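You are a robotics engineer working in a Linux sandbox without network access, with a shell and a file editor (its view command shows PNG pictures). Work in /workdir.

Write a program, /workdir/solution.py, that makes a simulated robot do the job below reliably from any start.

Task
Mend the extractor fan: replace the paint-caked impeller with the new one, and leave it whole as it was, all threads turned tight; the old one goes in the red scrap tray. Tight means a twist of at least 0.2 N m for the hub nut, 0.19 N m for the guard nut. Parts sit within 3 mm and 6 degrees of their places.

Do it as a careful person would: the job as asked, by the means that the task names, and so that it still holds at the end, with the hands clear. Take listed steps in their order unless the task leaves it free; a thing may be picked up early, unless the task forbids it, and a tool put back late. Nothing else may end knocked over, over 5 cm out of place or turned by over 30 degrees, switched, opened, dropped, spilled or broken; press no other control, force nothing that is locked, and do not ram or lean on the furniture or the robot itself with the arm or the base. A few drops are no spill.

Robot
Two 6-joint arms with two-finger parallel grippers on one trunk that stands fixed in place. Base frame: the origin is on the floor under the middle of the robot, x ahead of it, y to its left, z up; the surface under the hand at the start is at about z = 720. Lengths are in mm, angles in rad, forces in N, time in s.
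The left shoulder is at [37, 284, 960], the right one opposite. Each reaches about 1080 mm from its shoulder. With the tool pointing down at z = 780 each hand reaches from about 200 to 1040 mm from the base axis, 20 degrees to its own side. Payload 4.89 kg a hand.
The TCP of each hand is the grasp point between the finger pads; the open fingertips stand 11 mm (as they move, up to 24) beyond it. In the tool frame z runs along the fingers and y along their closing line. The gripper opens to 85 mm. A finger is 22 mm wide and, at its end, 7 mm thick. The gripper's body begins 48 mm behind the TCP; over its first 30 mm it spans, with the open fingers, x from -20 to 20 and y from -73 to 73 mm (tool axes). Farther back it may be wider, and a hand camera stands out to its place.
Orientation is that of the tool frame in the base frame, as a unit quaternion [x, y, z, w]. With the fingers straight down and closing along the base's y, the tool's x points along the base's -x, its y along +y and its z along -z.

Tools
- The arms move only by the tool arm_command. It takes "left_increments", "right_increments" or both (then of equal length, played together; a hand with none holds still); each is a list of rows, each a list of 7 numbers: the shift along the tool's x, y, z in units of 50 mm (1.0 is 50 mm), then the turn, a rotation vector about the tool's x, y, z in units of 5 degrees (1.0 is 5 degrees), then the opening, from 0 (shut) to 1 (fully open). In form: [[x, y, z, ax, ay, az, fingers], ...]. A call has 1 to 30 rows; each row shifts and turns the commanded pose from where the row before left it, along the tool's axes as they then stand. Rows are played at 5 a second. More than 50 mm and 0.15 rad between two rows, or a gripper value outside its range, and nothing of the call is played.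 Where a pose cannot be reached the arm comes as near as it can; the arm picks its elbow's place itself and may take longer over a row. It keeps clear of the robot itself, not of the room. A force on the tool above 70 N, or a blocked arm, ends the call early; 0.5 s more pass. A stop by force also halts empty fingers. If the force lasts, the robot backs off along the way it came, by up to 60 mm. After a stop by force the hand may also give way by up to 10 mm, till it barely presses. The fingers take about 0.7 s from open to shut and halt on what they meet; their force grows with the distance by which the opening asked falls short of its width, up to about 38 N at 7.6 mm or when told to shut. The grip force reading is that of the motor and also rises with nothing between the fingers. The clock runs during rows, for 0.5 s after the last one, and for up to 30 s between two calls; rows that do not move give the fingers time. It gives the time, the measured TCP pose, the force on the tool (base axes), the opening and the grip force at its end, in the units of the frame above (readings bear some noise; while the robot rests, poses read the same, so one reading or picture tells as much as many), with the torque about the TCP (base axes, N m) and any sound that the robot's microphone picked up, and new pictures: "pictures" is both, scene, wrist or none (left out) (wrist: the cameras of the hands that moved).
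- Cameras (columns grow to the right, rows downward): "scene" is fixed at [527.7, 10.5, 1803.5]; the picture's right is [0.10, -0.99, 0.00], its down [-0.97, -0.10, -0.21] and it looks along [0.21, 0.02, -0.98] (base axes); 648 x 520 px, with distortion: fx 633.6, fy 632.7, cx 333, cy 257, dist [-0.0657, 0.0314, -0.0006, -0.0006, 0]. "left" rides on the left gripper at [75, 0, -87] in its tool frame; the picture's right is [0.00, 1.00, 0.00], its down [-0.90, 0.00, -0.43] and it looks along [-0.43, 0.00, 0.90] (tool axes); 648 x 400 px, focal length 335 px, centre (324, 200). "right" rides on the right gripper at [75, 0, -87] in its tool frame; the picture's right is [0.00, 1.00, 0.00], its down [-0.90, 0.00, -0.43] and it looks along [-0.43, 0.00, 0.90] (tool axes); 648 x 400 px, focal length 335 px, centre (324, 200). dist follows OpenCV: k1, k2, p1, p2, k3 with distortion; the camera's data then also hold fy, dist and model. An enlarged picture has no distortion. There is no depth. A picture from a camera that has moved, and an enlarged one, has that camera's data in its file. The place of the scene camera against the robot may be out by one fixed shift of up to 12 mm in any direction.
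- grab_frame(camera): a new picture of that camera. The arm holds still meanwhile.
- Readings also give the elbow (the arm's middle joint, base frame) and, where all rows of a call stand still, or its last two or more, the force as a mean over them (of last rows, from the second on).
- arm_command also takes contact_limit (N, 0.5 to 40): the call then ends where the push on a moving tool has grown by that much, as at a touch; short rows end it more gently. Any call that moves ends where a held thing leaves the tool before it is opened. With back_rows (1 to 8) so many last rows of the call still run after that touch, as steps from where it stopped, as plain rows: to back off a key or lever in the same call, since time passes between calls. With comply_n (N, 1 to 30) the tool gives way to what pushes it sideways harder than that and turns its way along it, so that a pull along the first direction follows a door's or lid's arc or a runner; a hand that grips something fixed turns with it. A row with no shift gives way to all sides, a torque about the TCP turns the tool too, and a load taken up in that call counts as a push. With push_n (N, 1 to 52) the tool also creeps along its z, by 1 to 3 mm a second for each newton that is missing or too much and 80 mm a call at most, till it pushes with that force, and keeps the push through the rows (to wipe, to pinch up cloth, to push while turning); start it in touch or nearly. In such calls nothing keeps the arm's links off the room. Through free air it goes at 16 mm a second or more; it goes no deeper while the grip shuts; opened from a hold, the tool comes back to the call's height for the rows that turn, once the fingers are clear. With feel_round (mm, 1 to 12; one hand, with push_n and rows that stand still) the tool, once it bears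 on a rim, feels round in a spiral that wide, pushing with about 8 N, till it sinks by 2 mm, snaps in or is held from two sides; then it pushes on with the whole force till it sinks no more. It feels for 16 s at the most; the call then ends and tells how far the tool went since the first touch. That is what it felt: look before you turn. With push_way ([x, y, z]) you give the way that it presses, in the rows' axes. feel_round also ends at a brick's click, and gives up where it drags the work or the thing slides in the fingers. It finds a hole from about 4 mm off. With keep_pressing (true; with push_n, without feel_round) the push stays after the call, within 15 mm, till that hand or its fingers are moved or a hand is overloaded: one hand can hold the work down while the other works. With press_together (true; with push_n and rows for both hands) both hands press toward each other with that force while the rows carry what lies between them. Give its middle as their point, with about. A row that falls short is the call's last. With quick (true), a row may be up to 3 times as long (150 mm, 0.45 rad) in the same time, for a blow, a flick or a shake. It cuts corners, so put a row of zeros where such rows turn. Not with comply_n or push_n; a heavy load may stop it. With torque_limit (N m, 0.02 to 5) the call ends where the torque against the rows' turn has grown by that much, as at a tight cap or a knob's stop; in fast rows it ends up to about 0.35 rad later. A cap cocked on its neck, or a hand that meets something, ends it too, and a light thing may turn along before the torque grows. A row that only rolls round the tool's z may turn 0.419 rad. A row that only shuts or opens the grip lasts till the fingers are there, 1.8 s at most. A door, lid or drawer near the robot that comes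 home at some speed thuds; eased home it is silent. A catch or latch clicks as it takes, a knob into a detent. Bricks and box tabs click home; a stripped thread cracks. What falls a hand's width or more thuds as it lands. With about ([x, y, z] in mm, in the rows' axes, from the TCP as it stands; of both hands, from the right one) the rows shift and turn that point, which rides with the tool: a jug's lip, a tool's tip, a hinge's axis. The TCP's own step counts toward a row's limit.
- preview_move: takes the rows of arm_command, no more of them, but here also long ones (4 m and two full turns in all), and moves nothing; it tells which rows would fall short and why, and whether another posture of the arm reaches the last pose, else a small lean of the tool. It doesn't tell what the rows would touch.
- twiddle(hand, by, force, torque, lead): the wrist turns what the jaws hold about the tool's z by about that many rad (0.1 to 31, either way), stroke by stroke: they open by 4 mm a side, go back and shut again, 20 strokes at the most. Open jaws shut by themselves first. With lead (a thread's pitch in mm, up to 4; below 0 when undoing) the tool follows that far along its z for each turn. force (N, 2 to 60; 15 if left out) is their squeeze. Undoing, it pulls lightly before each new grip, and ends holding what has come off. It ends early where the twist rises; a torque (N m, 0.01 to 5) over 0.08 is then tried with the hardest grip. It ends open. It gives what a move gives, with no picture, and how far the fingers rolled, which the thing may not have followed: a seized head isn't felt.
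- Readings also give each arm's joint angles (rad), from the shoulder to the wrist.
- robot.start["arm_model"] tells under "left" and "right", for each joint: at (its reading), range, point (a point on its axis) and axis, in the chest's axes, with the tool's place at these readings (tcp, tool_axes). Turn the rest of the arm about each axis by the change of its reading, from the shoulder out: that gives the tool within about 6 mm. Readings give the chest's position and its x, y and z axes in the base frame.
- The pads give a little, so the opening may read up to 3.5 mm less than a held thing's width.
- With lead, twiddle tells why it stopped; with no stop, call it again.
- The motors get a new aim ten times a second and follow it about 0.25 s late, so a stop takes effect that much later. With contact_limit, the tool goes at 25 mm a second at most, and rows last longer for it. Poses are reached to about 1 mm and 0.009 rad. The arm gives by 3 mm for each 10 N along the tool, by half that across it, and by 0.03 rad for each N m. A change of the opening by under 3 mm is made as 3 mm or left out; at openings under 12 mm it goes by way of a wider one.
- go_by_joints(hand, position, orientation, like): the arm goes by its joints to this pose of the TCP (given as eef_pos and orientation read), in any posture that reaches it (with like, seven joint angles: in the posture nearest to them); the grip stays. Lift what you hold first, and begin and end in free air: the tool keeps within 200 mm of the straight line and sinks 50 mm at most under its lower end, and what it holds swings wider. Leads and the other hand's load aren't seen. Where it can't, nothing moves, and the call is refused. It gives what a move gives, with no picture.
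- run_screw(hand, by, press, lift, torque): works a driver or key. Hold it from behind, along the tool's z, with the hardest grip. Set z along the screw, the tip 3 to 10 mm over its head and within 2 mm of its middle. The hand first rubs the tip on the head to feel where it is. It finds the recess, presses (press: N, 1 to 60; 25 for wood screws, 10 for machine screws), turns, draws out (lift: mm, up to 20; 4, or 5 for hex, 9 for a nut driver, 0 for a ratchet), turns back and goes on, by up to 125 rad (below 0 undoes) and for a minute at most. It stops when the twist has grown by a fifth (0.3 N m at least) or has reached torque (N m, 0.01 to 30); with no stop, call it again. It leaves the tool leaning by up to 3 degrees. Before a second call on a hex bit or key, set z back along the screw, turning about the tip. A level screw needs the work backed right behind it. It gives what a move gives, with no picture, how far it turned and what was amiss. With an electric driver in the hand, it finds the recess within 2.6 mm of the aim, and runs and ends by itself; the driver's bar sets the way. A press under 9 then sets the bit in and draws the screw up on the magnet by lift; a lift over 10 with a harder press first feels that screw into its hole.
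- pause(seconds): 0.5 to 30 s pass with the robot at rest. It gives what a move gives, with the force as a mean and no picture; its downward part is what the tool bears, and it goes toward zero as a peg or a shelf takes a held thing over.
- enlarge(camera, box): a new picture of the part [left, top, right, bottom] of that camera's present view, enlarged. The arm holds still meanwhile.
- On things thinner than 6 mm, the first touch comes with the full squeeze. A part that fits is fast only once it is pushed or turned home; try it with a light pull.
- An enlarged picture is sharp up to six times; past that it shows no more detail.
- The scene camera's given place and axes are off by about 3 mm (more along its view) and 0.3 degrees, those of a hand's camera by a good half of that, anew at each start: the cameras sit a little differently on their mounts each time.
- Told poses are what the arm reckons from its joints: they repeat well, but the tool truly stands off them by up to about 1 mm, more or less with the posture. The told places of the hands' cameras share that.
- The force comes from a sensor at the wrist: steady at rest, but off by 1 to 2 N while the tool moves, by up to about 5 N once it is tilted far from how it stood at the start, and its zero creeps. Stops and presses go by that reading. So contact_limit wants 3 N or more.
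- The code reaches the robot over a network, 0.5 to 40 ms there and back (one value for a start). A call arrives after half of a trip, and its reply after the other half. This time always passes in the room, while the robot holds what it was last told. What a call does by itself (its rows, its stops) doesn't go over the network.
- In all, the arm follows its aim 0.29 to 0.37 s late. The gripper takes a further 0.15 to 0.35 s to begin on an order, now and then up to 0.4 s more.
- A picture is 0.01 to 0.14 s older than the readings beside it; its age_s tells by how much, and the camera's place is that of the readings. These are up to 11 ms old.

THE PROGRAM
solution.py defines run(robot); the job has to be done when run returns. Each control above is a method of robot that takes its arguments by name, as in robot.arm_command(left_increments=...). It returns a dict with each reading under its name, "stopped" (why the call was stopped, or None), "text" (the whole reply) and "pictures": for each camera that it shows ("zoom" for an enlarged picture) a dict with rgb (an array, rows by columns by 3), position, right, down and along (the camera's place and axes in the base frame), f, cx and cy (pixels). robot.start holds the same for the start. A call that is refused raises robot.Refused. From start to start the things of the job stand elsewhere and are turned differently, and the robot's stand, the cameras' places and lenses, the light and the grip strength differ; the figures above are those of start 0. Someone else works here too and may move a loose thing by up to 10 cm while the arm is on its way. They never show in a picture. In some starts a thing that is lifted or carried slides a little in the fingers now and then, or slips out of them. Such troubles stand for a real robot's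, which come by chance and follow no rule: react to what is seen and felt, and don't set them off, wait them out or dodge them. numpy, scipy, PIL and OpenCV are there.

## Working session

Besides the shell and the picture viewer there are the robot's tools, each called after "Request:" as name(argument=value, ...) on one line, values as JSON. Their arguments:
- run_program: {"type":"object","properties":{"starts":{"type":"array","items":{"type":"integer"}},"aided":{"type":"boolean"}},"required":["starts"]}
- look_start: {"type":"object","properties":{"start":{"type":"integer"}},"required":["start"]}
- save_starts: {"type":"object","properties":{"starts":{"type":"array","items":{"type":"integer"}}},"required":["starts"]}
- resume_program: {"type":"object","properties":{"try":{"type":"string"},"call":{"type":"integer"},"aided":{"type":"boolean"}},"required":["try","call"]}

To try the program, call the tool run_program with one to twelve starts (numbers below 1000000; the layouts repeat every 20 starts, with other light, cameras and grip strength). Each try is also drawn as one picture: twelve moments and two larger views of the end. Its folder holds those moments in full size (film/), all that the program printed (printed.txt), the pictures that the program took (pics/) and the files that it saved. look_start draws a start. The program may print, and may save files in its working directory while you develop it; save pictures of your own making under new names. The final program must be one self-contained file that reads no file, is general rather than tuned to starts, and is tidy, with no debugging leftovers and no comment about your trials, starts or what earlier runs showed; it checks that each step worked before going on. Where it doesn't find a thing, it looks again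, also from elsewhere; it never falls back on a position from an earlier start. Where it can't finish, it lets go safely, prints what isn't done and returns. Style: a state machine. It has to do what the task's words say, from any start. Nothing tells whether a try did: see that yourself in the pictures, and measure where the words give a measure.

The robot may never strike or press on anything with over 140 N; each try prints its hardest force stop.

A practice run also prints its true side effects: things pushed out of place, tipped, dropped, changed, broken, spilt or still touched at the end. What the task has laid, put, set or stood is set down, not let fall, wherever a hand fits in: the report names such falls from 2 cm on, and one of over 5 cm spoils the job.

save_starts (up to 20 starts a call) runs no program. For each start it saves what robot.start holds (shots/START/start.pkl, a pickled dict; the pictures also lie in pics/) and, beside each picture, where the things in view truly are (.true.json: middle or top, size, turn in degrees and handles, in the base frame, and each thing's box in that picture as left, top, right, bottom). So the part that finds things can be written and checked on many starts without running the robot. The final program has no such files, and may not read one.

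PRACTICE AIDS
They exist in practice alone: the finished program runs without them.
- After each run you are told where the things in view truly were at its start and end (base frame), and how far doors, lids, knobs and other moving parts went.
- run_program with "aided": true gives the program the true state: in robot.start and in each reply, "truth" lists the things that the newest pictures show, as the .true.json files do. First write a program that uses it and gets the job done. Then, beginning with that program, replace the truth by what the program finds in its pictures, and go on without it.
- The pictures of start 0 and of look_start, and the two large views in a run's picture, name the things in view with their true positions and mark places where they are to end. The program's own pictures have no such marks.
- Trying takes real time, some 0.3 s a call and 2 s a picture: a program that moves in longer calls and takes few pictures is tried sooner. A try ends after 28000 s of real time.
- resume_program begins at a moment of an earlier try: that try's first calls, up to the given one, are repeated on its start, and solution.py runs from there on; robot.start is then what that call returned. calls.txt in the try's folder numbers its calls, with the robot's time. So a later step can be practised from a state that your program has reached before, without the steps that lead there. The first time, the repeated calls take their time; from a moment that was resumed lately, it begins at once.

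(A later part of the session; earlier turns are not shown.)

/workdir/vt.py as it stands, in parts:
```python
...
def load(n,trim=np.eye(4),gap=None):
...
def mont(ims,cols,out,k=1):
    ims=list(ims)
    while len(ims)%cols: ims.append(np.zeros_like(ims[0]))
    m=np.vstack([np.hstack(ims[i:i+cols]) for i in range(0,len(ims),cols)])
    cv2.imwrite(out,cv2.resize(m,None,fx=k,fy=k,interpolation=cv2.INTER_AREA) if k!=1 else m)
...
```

```bash
cd /workdir && cat e10.py && ls runs && ls runs/018* | head -30 && python3 -c "
import json,glob
d=json.load(open(glob.glob('shots/0/pics/*scene*.true.json')[0] if glob.glob('shots/0/pics/*scene*.true.json') else glob.glob('shots/0/*scene*.true.json')[0]))
for o in d if isinstance(d,list) else d.get('things',d): print(o)
"
```

```text
LEAN=35; RL=Rz(35-180)@Ry(LEAN)@DOWN; U=Rz(35)@[1,0,0]
def lgrasp(L,tag):
    H=hub('new impeller'); off=lambda: -2.1*U+15*Z
    L.move(H+off()-40*U+70*Z,RL,opening=.7); L.snap(tag+'a')
    H2=hub('new impeller')
    if np.linalg.norm(H2-H)>2: print('MOVED',H2-H); H=H2; L.move(H+off()-40*U+70*Z); L.snap(tag+'a2'); H=hub('new impeller')
    L.zoom(tag+'b',H,70)
    L.move(H+off()+25*Z); H2=hub('new impeller')
    if np.linalg.norm(H2-H)>2: print('MOVED LATE',H2-H); H=H2; L.move(H+off()+25*Z)
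    L.move(H+off(),step=6,contact_limit=3); L.grip(0); L.snap(tag+'c')
def setdown(A,z):
    A.move([*A.p[:2],z+10],step=20); A.move(A.p-20*Z,step=2,contact_limit=4); A.grip(.65); A.move(A.p+50*Z)
def run(robot):
    note(robot.start)
    L,R=Arm(robot,'left'),Arm(robot,'right')
    L.move([450,180,L.p[2]])
    R.move([720,-130,1020],DOWN,opening=1); R.snap('r0')
    F=np.array([*TRUTH['fan housing'][:2],0.])
    R.move(F+[-10,0,925]); R.snap('r1'); R.zoom('r2',F+[0,86,821],22); R.zoom('r3',F+[0,-86,821],22)
    R.move([600,-330,950])
    L.move([500,230,900],RL); L.move(F+[-200,290,900]); L.snap('l0')
    L.move(F+[-40,270,850]); L.snap('l1'); L.move(F+[-200,290,860])
    lgrasp(L,'l2')
    L.move(L.p+18*Z,step=10); L.snap('l3')
    S=F+[-250,60,744]; off=-2.1*U+15*Z
    L.move([*(S+off)[:2],L.p[2]],step=30); L.snap('l4')
    setdown(L,744+15); L.move([480,250,880])
    H=hub('new impeller')
    R.move(H+[-10,0,110],opening=.65); R.snap('r4'); H=hub('new impeller'); R.zoom('r5',H,70)
    R.move(H+40*Z); R.move(H+13.5*Z,step=6,contact_limit=3); R.grip(0); R.snap('r6')
    R.move(R.p+20*Z,step=10); R.move(R.p+[0,-150,0]); R.move(R.p+70*Z); R.snap('r7'); R.move(R.p-70*Z); R.move(R.p+[0,150,0]); R.snap('r8')
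    setdown(R,744+13.5); R.move([600,-330,900])
    lgrasp(L,'l5')
    T=np.array([*TRUTH['fan scrap'][:2],756.])
    L.move(L.p+20*Z,step=10); L.move([S[0],T[1]-30,L.p[2]]); L.move([T[0]-180,T[1],756+15+38]); L.snap('l6')
    T=np.array([*TRUTH['fan scrap'][:2],756.])
    L.move(T+off+38*Z,step=30); L.snap('l7'); setdown(L,756+15); L.snap('l8'); L.move([500,230,850])
002_start4
003_start4
004_start4
005_start4
006_start4
007_start4
008_start4
009_start4
010_start4
011_start4
012_start4
013_start4
014_start4
015_start4
016_start4
017_start0
017_start3
017_start7
018_start21
018_start22
018_start24
018_start25
018_start26
018_start28
018_start29
018_start30
018_start31
018_start32
018_start35
018_start37
runs/018_start21:
calls.txt
film
film.png
l0.pkl
l0.png
l1.pkl
l1.png
l2a.pkl
l2a.png
l2b.pkl
l2b.png
l2c.pkl
l2c.png
l3.pkl
l3.png
l4.pkl
l4.png
l5a.pkl
l5a.png
l5b.pkl
l5b.png
l5c.pkl
l5c.png
l6.pkl
l6.png
l7.pkl
l7.png
l8.pkl
l8.png
{'name': 'new impeller', 'centre': [703.0, 179.0, 740.0], 'size': [118.0, 121.0, 24.0], 'yaw': 105.0, 'tilt': 0, 'foot_top_z': [728.0, 752.0], 'box': [217, 248, 287, 318]}
{'name': 'fan guard', 'centre': [825.0, -95.0, 811.0], 'size': [196.0, 148.0, 18.0], 'yaw': -90.0, 'tilt': 0, 'foot_top_z': [802.0, 820.0], 'box': [363, 175, 482, 263]}
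{'name': 'hub nut', 'centre': [825.0, -95.0, 788.0], 'size': [28.0, 28.0, 16.0], 'yaw': -90.0, 'tilt': 0, 'foot_top_z': [780.0, 796.0]}
{'name': 'guard nut', 'centre': [825.0, -9.0, 813.0], 'size': [26.0, 26.0, 16.0], 'yaw': -90.0, 'tilt': 0, 'foot_top_z': [805.0, 821.0], 'box': [363, 203, 379, 220]}
{'name': 'guard nut', 'centre': [825.0, -181.0, 813.0], 'size': [26.0, 26.0, 16.0], 'yaw': -90.0, 'tilt': 0, 'foot_top_z': [805.0, 821.0], 'box': [468, 213, 485, 231]}
{'name': 'paint-caked impeller', 'centre': [825.0, -98.0, 768.0], 'size': [118.0, 121.0, 24.0], 'yaw': -90.0, 'tilt': 0, 'foot_top_z': [756.0, 780.0], 'box': [385, 190, 456, 260]}
{'name': 'fan scrap', 'top': [903.0, 251.0, 732.0], 'size': [159.0, 159.0], 'yaw': -90.0}
{'name': 'fan housing', 'centre': [825.0, -95.0, 770.0], 'size': [200.0, 160.0, 83.0], 'yaw': -90.0, 'tilt': 0, 'foot_top_z': [728.0, 811.0], 'box': [355, 177, 478, 281]}
{'name': 'red scrap tray', 'centre': [903.0, 251.0, 743.0], 'size': [165.0, 165.0, 30.0], 'yaw': -90.0, 'tilt': 0, 'foot_top_z': [728.0, 758.0], 'box': [171, 115, 277, 216]}
{'name': 'extractor fan board', 'centre': [825.0, -95.0, 724.0], 'size': [860.0, 330.0, 8.0], 'yaw': -90.0, 'tilt': 0, 'foot_top_z': [720.0, 728.0], 'box': [162, 128, 659, 349]}
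```

View /workdir/start0/pics/000_scene.png

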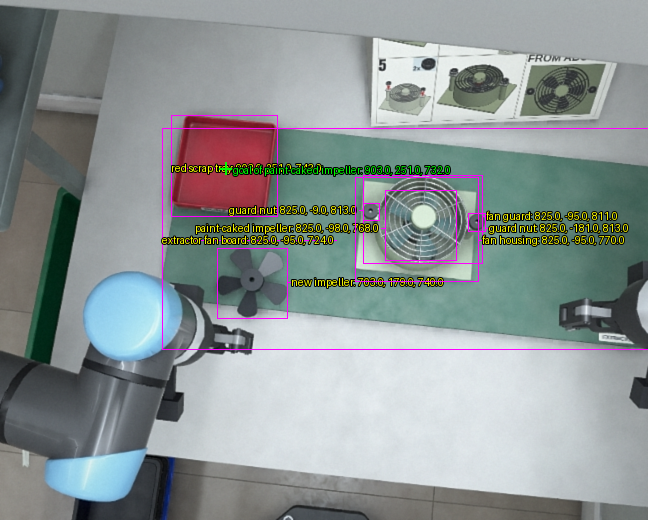

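```bash
cd /workdir && for f in e6 e7 e8 e9; do echo "#### $f"; cat $f.py; done
```

```text
#### e6
def run(robot):
    C=np.array([775.,-145,0])
    h=Hand(robot,'right'); h.open=0
    h.go(C+870*Z,h.R); h.go(C+870*Z,down())
    zoom(h,'a0',h.p-22*Z,30)
    park(h,C+[-125,0,0],728+30)
    look(h,C+780*Z,down(),200); zoom(h,'b1',C+780*Z,65); zoom(h,'b2',C+780*Z,25)
    h.go(C+850*Z,down(),open=0.55)
    h.go(C+803*Z,down(),step=25)
    h.go(C+785*Z,down(),step=2,contact_limit=4); snap(h,'a1'); tr(h.r,'caked')
    h.go(h.p+2*Z)
    h.grip(0); tr(h.r,'caked')
    h.go(C+870*Z,down(),step=5); tr(h.r,'caked'); snap(h,'a2')
    P=C+[-120,170,0]
    h.go(P+870*Z,down())
    l=Hand(robot,'left')
    h.go(P+[-100,0,900],Ry(np.radians(-60))@down())
    snap(h,'a3')
    r=robot.enlarge(camera='scene',box=[250,220,400,340]); save('sc',r,'zoom')
    h.go(P+870*Z,down())
    park(h,P,728+41,0.6)
    look(h,C+780*Z,down(),200); zoom(h,'c1',C+770*Z,30)
    look(h,C+790*Z,Ry(np.radians(-25))@down(),240); zoom(h,'c2',C+775*Z,25)
    P=P+740*Z
    look(h,P,Ry(np.radians(25))@down(),220); zoom(h,'d1',P,65)
    look(h,P,Ry(np.radians(-45))@down(),300); zoom(h,'d2',P,42)
    look(h,P,Rz(np.radians(50))@Ry(np.radians(-45))@down(),300); zoom(h,'d3',P,42)
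    look(h,P,down(),220); zoom(h,'d4',P,65)
#### e7
def run(robot):
    l=Hand(robot,'left')
    l.grip(0)
    # -x face, tool pointing forward-left-down a little
    R=Ry(np.radians(-80))@down()
    l.go([500,330,1060],Ry(np.radians(-40))@down()); l.go([540,420,1095],R)
    l.go([660,420,1095],R,step=5,contact_limit=3); snap(l,'a1')
    l.go([560,420,1095],R)
    l.go([560,420,1020],R); snap(l,'a2')
    l.go([650,400,1020],R,step=10,contact_limit=3)
    l.go([650,400,1100],R,step=4,contact_limit=3); snap(l,'a3')
    l.go([650,400,1020],R)
    l.go([560,300,1020],R); 
    R=Rz(np.radians(50))@R
    l.go([560,300,1095],R); l.go([690,300,1095],R,step=10,contact_limit=3)
    l.go([690,400,1095],R,step=5,contact_limit=3); snap(l,'a4')
    l.go([690,300,1095],R)
#### e8
def run(robot):
    C=np.array([775.,-145,0])
    h=Hand(robot,'right')
    P=np.array([656,25.6,0])
    h.go(P+800*Z,down(),open=.55); fine(h,P+764*Z,down()); h.grip(0)
    h.go(P+860*Z); h.go(C+860*Z,down()); fine(h,C+[1.2,0,830],down()); tr(h.r,'caked')
    h.go(C+[1.2,0,786],step=2,contact_limit=6); tr(h.r,'caked')
    h.cmd([[0,0,0,0,0,0,0]]*10,'feel',push_n=10,feel_round=4); tr(h.r,'caked')
    h.grip(.55); tr(h.r,'caked'); h.go(C+870*Z,down())
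    P=C+[-125,0,0]
    h.go(P+870*Z,down(),open=.45); h.go(P+775*Z); fine(h,P+757*Z,down()); h.grip(0)
    h.go(P+860*Z); h.go(C+860*Z,down()); h.go(C+860*Z,down(np.radians(155)));fine(h,C+[1.2,0,822],down(np.radians(155))); tr(h.r,'hub')
    h.go(C+[1.2,0,808],step=1,contact_limit=4); tr(h.r,'hub')
    h.cmd([[0,0,0,0,0,0,0]]*5,'feel',push_n=6,feel_round=3); tr(h.r,'hub')
    for k in range(10):
        if k: h.grip(0)
        n=14; a=4.5
        r=h.cmd([[0,0,1.0*22.5/360/50,0,0,a,0]]*n,'turn',torque_limit=0.1,**(dict(push_n=5) if k==0 else {})); tr(h.r,'hub nut')
        if r['stopped']: break
        if k==0:
            h.cmd([[0,0,-2/50,0,0,0,0]],'pull'); h.cmd([[0,0,2/50,0,0,0,0]],'unpull')
        h.cmd([[0,0,0,0,0,0,.45]]+[[0,0,0,0,0,-a,.45]]*n,'back')
    print(r['text'])
    for i in range(6):
        h.cmd([[0,0,0,0,0,.4,0]]*2+[[0]*7]*2,'tighten'); tr(h.r,'hub nut')
#### e9
def run(robot):
    C=np.array([775.,-145,0])
    h=Hand(robot,'right'); S={'p':h.p,'R':h.R}
    def do(rows,tag,**k):
        for r in rows:
            S['p']=S['p']+S['R']@np.array(r[:3])*50; S['R']=S['R']@Rot.from_rotvec(np.radians(np.array(r[3:6])*5)).as_matrix()
        h.r=robot.arm_command(right_increments=[[float(x) for x in r] for r in rows],pictures='none',**k)
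        print(tag,h.p-S['p'],np.degrees(Rot.from_matrix(h.R@S['R'].T).as_rotvec()))
    do(h.rows(C+900*Z),'long')
    Z0=[0,0,0,0,0,0,1]
    do([Z0]*3,'wait')
    rng=np.random.default_rng(0)
    for mm,deg in [(3,0),(3,1.5),(10,0),(10,5),(1.6,.8),(30,0),(0,8)]:
        for k in range(6):
            s=(-1)**k
            do([[0,0,s*mm/50,0,0,s*deg/5,1]],f'z{mm} a{deg} {s}')
    for k in range(6):
        d=rng.normal(size=3); d*=4/np.linalg.norm(d); a=rng.normal(size=3); a*=2/np.linalg.norm(a)
        do([[*d/50,*a/5,1],[*-d/50,*-a/5,1]],'jog'); 
    for k in range(4):
        d=rng.normal(size=3); d*=4/np.linalg.norm(d); a=rng.normal(size=3); a*=2/np.linalg.norm(a)
        do([[*d/50,*a/5,1],Z0,[*-d/50,*-a/5,1],Z0,Z0],'jogw'); 
```

```bash
cd /workdir && for d in runs/00[3-9]* runs/01[0-6]*; do echo $d $(cd $d; ls *.png | tr '\n' ' '); done; cat t4.py | head -50; cat mont.py
```

```text
runs/003_start4 a1.png a2.png a3.png b1.png b2.png b3.png b4.png c1.png d1.png d2.png d3.png film.png n1.png n2.png n3.png n4.png n5.png n6.png
runs/004_start4 a1.png a2.png film.png s0.png s1.png s2.png s3.png
runs/005_start4 a2.png a3.png a4.png film.png
runs/006_start4 a1.png a2.png a3.png a4.png a5.png b1.png b2.png b3.png b4.png b5.png b6.png b7.png film.png
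runs/007_start4 a1.png film.png
runs/008_start4 a0.png a1.png a2.png a3.png b1.png b2.png c1.png c2.png d1.png d2.png d3.png d4.png film.png sc.png
runs/009_start4 a1.png a2.png a3.png a4.png film.png
runs/010_start4 film.png
runs/011_start4 film.png
runs/012_start4 film.png
runs/013_start4 a1.png film.png
runs/014_start4 a1.png a2.png a3.png film.png
runs/015_start4 a1.png a2.png a3.png b1.png film.png
runs/016_start4 film.png
from vt import *
def hubpose(o):
    a=np.radians(o['yaw']); c=o['centre']; return shift(c[0]-3.4*np.cos(a),c[1]-3.4*np.sin(a),c[2]-12)@turn(z=o['yaw'])
ims=[]
for d in sorted(glob.glob('runs/01[78]_*')):
    v=load(d+'/l0'); F=np.array(load(d+'/r0').truth['fan housing']['centre']); t=time.time()
    c=search(v,IMPELLER,shift(F[0]-140,F[1]+330,726),200); t=time.time()-t
    o=v.truth['new impeller']; T=hubpose(o)
    P,q=fit([v],IMPELLER,c[0][1],[5,5,5,6,6,4],(4,2,1))
    v2=load(d+'/l2b'); P2,q2=fit([v2],IMPELLER,P,[5,5,5,6,6,4],(4,2,1,.7))
    print(d[-7:],'%.1f'%t,np.array([s for s,_ in c]),place(P)-place(T),'%.1f %.2f'%(tilt(P),q),place(P2)-place(T),'%.1f/%d %.1f %.2f'%(tilt(P2),o['tilt'],wrap(heading(P2)-o['yaw'],72),q2),end=' | ')
    v=load(d+'/l1'); c=search(v,TRAY,shift(F[0]+50,F[1]+320,728),150); P,q=fit([v],TRAY,c[0][1],[5,5,3,.01,.01,4],(3,2,1))
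    print(np.array([s for s,_ in c]),place(P)-v.truth['fan scrap']['top'],'%.2f'%q)
    if len(ims)<6: ims+=[draw(v,[(TRAY,P)])]
mont(ims,3,'my/a.png',.8)
import sys,cv2,numpy as np
out=sys.argv[1]; cols=int(sys.argv[2]); fs=sys.argv[3:]
ims=[cv2.imread(f) for f in fs]
H=max(i.shape[0] for i in ims); W=max(i.shape[1] for i in ims)
res=[]
for f,i in zip(fs,ims):
    c=np.zeros((H,W,3),np.uint8); c[:i.shape[0],:i.shape[1]]=i; cv2.putText(c,f.split('/')[-1][:-4],(5,20),0,.6,(0,255,255),2); res.append(c)
while len(res)%cols: res.append(np.zeros_like(res[0]))
cv2.imwrite(out,np.vstack([np.hstack(res[i:i+cols]) for i in range(0,len(res),cols)]))
```

```bash
cd /workdir && python3 - <<'E'
from vt import *
d='runs/018_start21/'
ims=[cv2.imread(d+n+'.png') for n in 'r0 r1 r2 l0 l1 l2a l2c l6 l7 r4 r6 r7'.split()]
ims=[cv2.resize(i,(648,400)) for i in ims]
mont(ims,3,'my/m.png',0.8)
E
```

```text
(no output)
```

View /workdir/my/m.png

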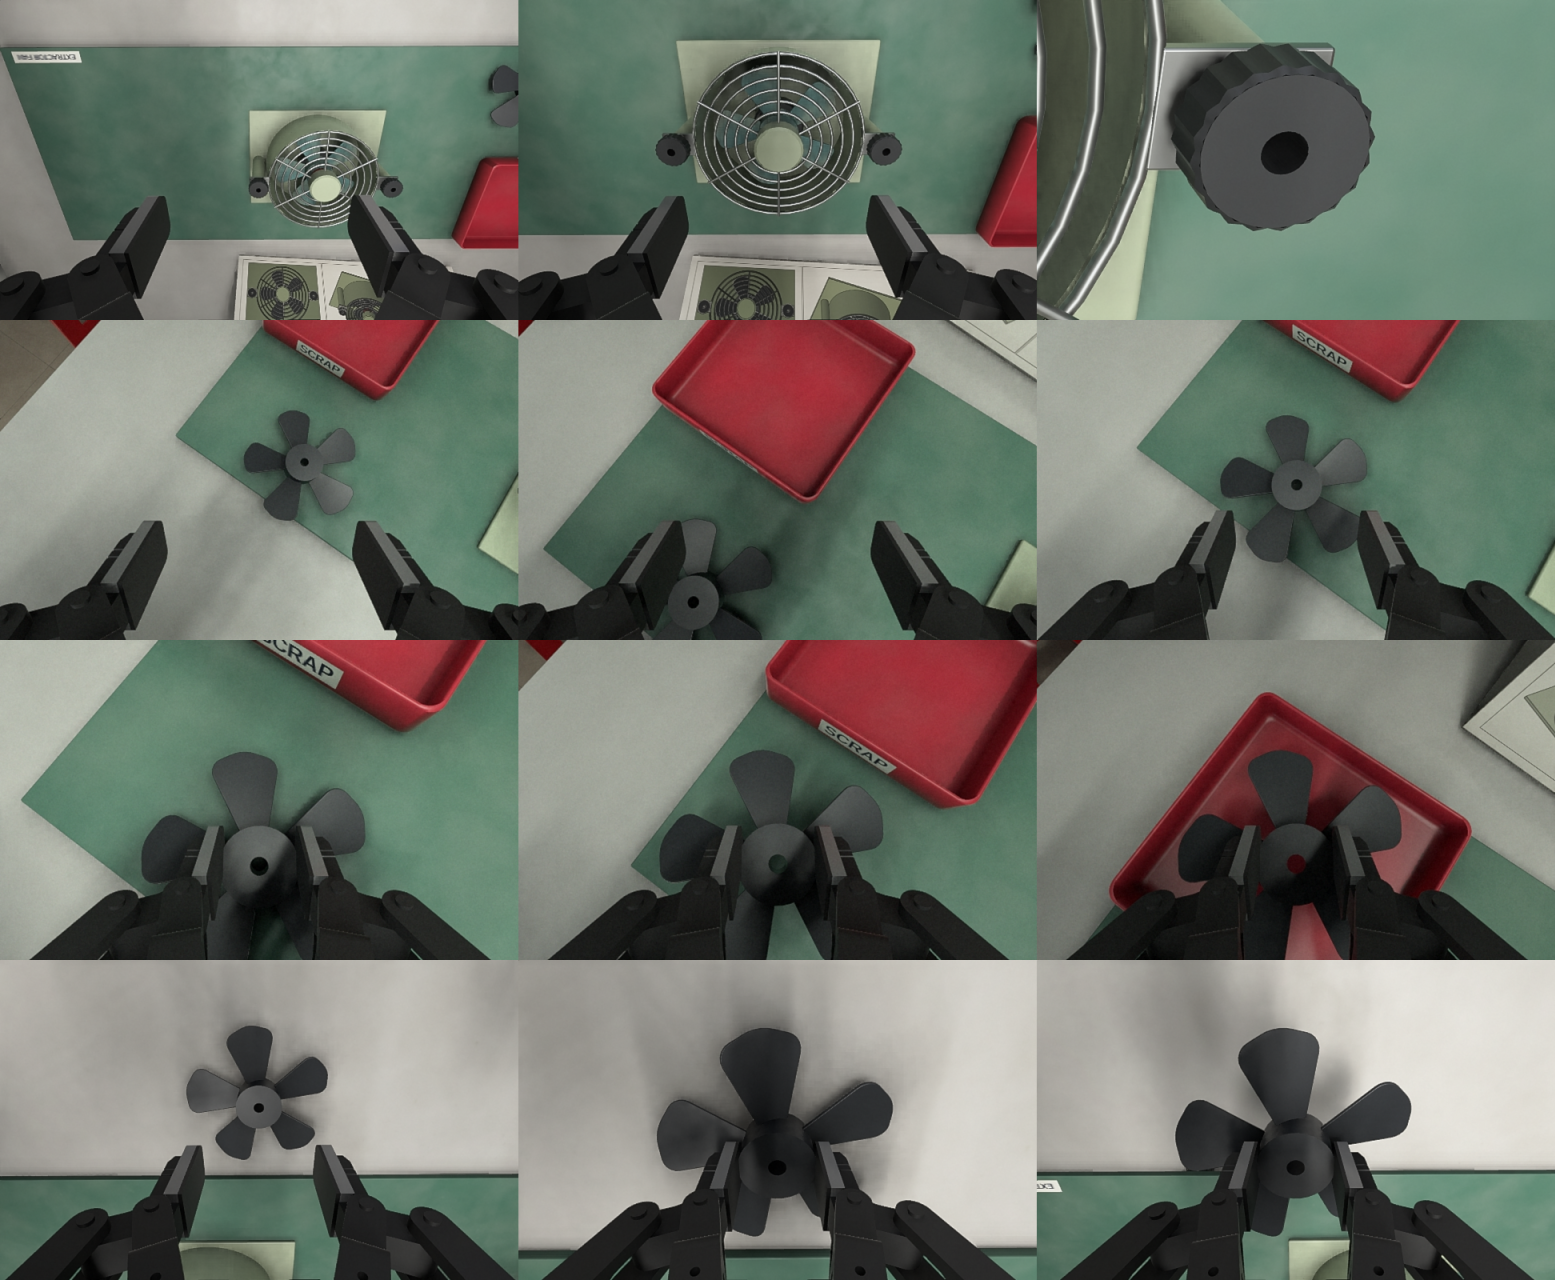

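```bash
cd /workdir && python3 - <<'E'
from vt import *
ns='004_start4/a1 004_start4/a2 005_start4/a2 005_start4/a3 006_start4/a1 006_start4/a2 006_start4/a3 006_start4/a4 006_start4/a5 007_start4/a1 008_start4/a0 008_start4/a1 013_start4/a1 014_start4/a1 014_start4/a2 014_start4/a3 015_start4/a1 015_start4/a2 015_start4/a3 015_start4/b1'.split()
ims=[]
for n in ns:
    i=cv2.resize(cv2.imread('runs/'+n+'.png'),(648,400)); cv2.putText(i,n,(5,20),0,.7,(0,255,255),2); ims.append(i)
mont(ims,4,'my/m.png',0.65)
E
```

```text
(no output)
```

View /workdir/my/m.png

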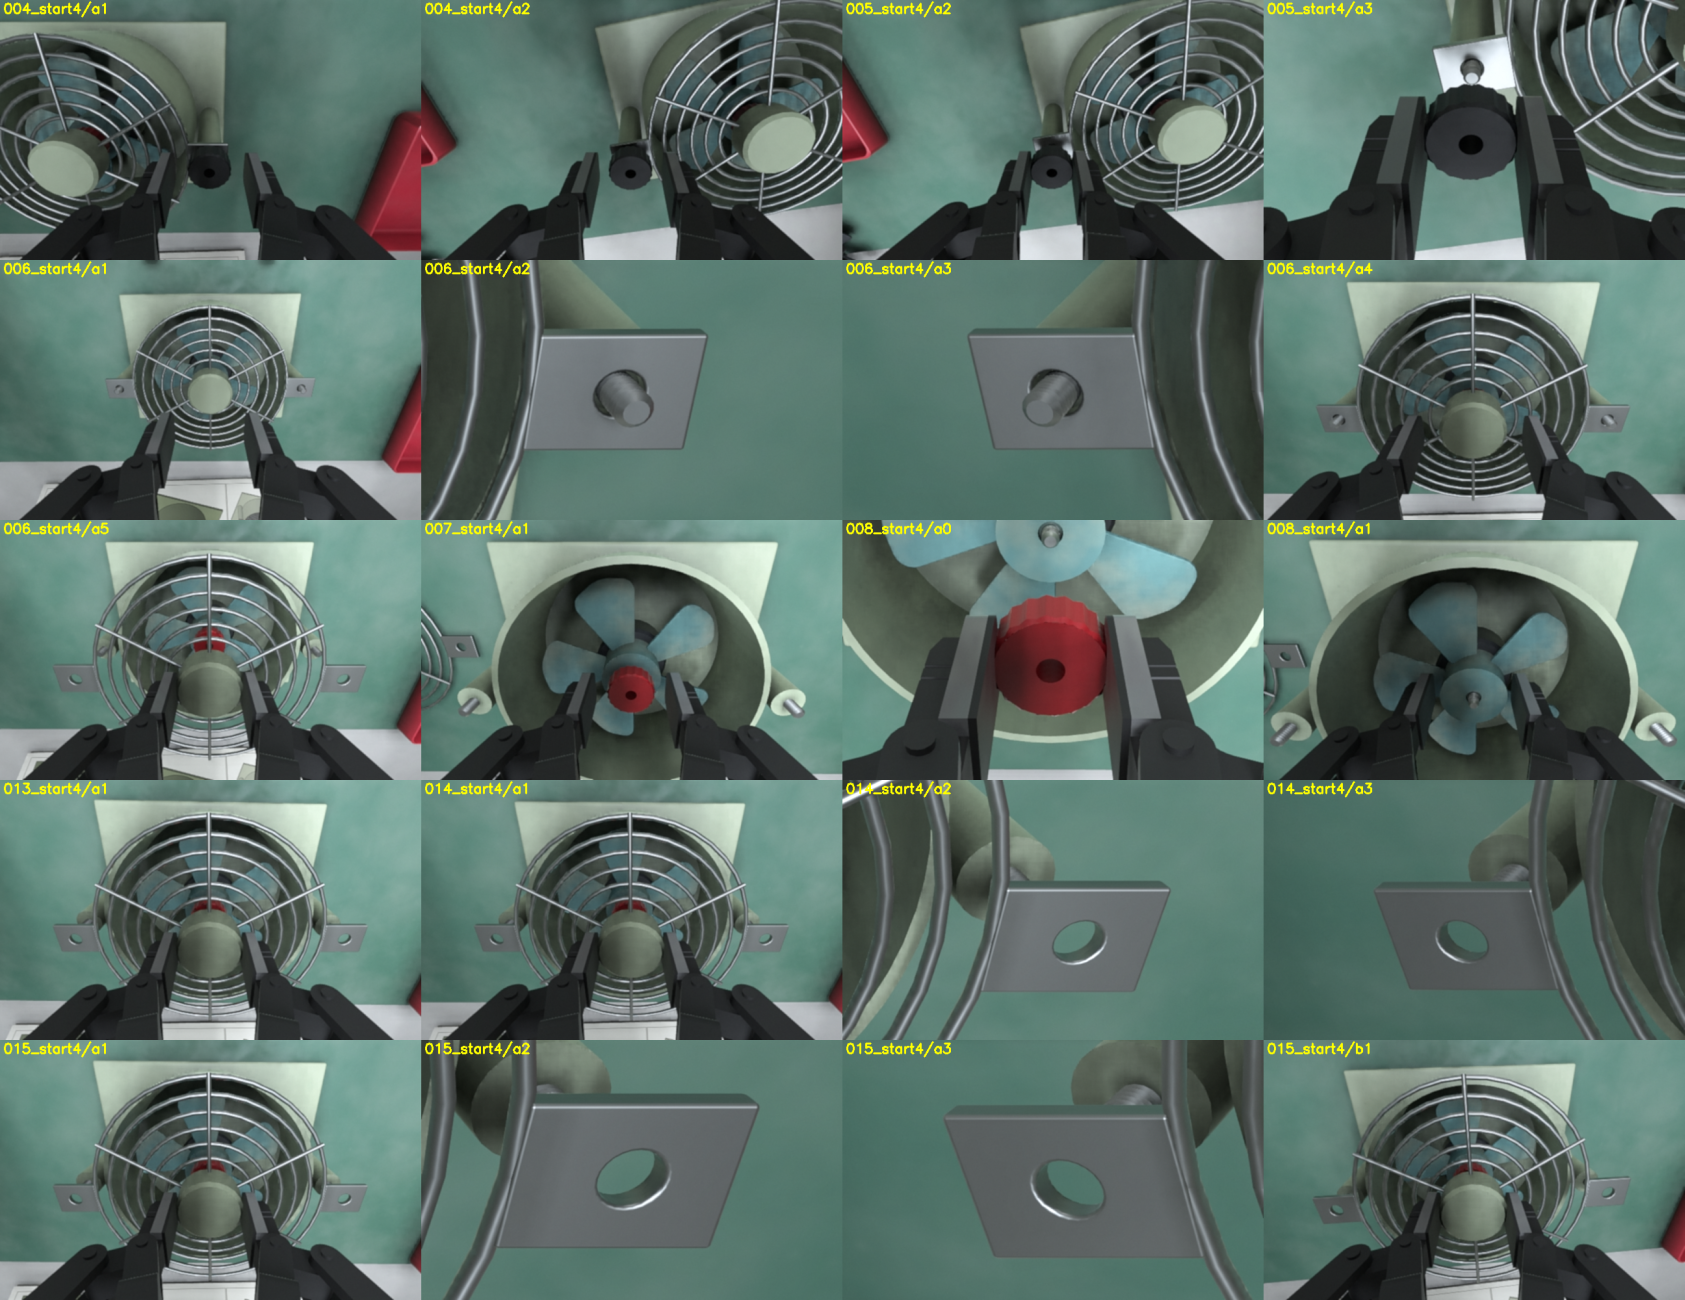

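```bash
cd /workdir && cat kin.py k3.py; python3 - <<'E'
import json,glob
for s in range(20):
    f=glob.glob(f'shots/{s}/**/*scene*.true.json',recursive=True)
    if not f: print(s,None); continue
    d=json.load(open(f[0])); d=d if isinstance(d,list) else d['things']
    g={o['name']:o for o in d}
    F=g['fan housing']['centre']; n=g.get('new impeller'); t=g['red scrap tray']
    import numpy as np
    print(s,F,'leftstud reach %.0f'%np.hypot(F[0]-60,F[1]+86+420),n and (n['centre'][0]-F[0],n['centre'][1]-F[1],n['centre'][2],n['tilt']),(t['centre'][0]-F[0],t['centre'][1]-F[1],t['yaw']),[k for k in g if k not in ('fan housing','new impeller','red scrap tray','fan guard','hub nut','guard nut','paint-caked impeller','fan scrap','extractor fan board')])
E
```

```text
import numpy as np
from scipy.spatial.transform import Rotation as Rot
from tri import FAN
DOWN=np.diag([-1.,1,-1]); Z=np.array([0,0,1.])
def Rz(a): return Rot.from_euler('z',a,degrees=True).as_matrix()
def Ry(a): return Rot.from_euler('y',a,degrees=True).as_matrix()
def Rx(a): return Rot.from_euler('x',a,degrees=True).as_matrix()
def links(side,p,R):
    s=1 if side=='left' else -1
    p=np.array(p,float); B=np.array([60,420.*s,960]); z=R[:,2]
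    w3=p-142*z
    d=w3-B; r=np.hypot(*d[:2]); az=np.arctan2(d[1],d[0])+s*np.arcsin(134/r)
    f=np.array([np.cos(az),np.sin(az),0]); n=-s*np.array([-np.sin(az),np.cos(az),0])  # inward
    a=np.cross(n,z); a/=np.linalg.norm(a)
    if a@f<0 and abs(a@f)>1e-6: a=-a
    w2=w3-100*a-100*(-z)*0
    # the joint-5 axis is square to the tool's z
    return B,f,n,w3,w2,a
def caps(side,p,R):
    s=1 if side=='left' else -1
    p=np.array(p,float); B=np.array([60,420.*s,960]); z=R[:,2]
    w3=p-242*z
    d=w3-B; r=np.hypot(*d[:2]); az=np.arctan2(d[1],d[0])+s*np.arcsin(134/r)
    f=np.array([np.cos(az),np.sin(az),0]); n=-s*np.array([-np.sin(az),np.cos(az),0])
    a=np.cross(n,z); a/=np.linalg.norm(a)
    if a@f<0: a=-a
    w2=w3-100*a; w1=w2-127*n
    u,v=(w1-B)@f,(w1-B)[2]; L=np.hypot(u,v)
    if L>816.8: return None,L
    al=np.arccos((425**2+L*L-392**2)/(2*425*L)); th=np.arctan2(v,u)+al
    E=B+425*(np.cos(th)*f+np.sin(th)*Z)+7*n
    return {'elbow':(E+20*n,E+140*n,58),'fore':(E,w1,40),'w1':(w1-20*n,w1+120*n,44),'w2':(w2-15*a,w2+110*a,44),'w3':(w3-20*z,w3+100*z,44),'grip':(w3+100*z,p-60*z,60),'cam':(p+R@[75,0,-87],p+R@[40,0,-110],28)},L
def clear(side,p,R,fan):
    c,L=caps(side,p,R)
    if c is None: return None,L,None
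    lo=np.array([fan[0]-141,fan[1]+507,1078]);hi=np.array([fan[0]+189,fan[1]+1000,1110])
    boxes=[(lo,hi),(lo+[30,100,0],hi+[0,0,110]),(np.array([fan[0]-10,fan[1]+595,0]),np.array([fan[0]+50,fan[1]+640,1100]))]
    best=(1e9,None)
    for k,(a,b,r) in c.items():
        P=a+(b-a)*np.linspace(0,1,30)[:,None]
        for lo,hi in boxes:
            d=np.linalg.norm(np.maximum(0,np.maximum(lo-P,P-hi)),axis=1).min()-r
            if d<best[0]: best=(d,k)
    return round(best[0]),round(L),best[1]
NEW={0:(703,179),1:(708,250),2:(699,166),3:(647,290),4:(632,289),5:(630,143),6:(639,203),7:(685,230),8:(719,132),9:(589,271),10:(599,243),11:(614,248),12:(729,241),13:(689,272),14:(646,202),15:(702,300),16:(722,247),17:(695,90),18:(601,230),19:(672,168)}
if __name__=='__main__':
    print('hit',clear('left',[584.4,288.4,839.2],Ry(14.6)@DOWN,FAN[4]),caps('left',[584.4,288.4,839.2],Ry(14.6)@DOWN)[0]['fore'])
    print(caps('left',[581.2,197.8,989.5],DOWN)[0]['fore'])
    for name,R in [('vert',DOWN),('out20',Ry(-20)@DOWN),('out30',Ry(-30)@DOWN),('diag20',Rz(35)@Ry(-20)@DOWN),('diag30',Rz(35)@Ry(-30)@DOWN),('left20',Rx(20)@DOWN)]:
        print(name,R[:,2].round(2))
        for z in (768,810): print('  tray',z,[clear('left',[FAN[i][0]+78,FAN[i][1]+346,z],R,FAN[i])[0] for i in range(20)])
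        for z in (764,810,860): print('  new',z,[clear('left',[*NEW[i],z],R,FAN[i])[0] for i in range(20)])
from kin import *
import pickle
def interp(a,b,n=12):
    (p0,R0),(p1,R1)=a,b; rv=Rot.from_matrix(R0.T@R1).as_rotvec()
    return [(np.array(p0)+(np.array(p1,float)-p0)*t,R0@Rot.from_rotvec(rv*t).as_matrix()) for t in np.linspace(0,1,n)]
def cl(p,R,f):
    c=clear('left',p,R,f)
    return (999,'') if c[0] is None else (c[0]-10,c[2])
if __name__=='__main__':
  for az,le in [(35,30),(30,35),(35,35)]:
    R=Rz(az-180)@Ry(le)@DOWN
    print(az,le,'z',R[:,2].round(2),'cam',(R@[75,0,-87]).round(),'along',(R@[-.43,0,.9]).round(2))
    res=[]
    for i in range(20):
        s=pickle.load(open(f'shots/{i}/start.pkl','rb')); p0=np.array(s['left_eef_pos']); f=FAN[i]
        W=[(p0,DOWN),([470,230,980],DOWN),([500,230,900],R),([f[0]-200,f[1]+290,900],R)]
        res.append([min(cl(p,Q,f)[0] for p,Q in interp(a,b)) for a,b in zip(W,W[1:])])
    print(np.min(res,0))
    for z in (770,800,830,860,900):
        print('z',z,'  y_rel 200 250 300 346 400 450 500 540')
        for xr in (-290,-200,-150,-100,-50,0,78,178):
            print('    ',xr,[min(cl([f[0]+xr,f[1]+yr,z],R,f)[0] for f in set(FAN.values())) for yr in (200,250,300,346,400,450,500,540)])
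0 [825.0, -95.0, 770.0] leftstud reach 868 (-122.0, 274.0, 740.0, 0) (78.0, 346.0, -90.0) []Traceback (most recent call last):
  File "<stdin>", line 7, in <module>
KeyError: 'red scrap tray'
```

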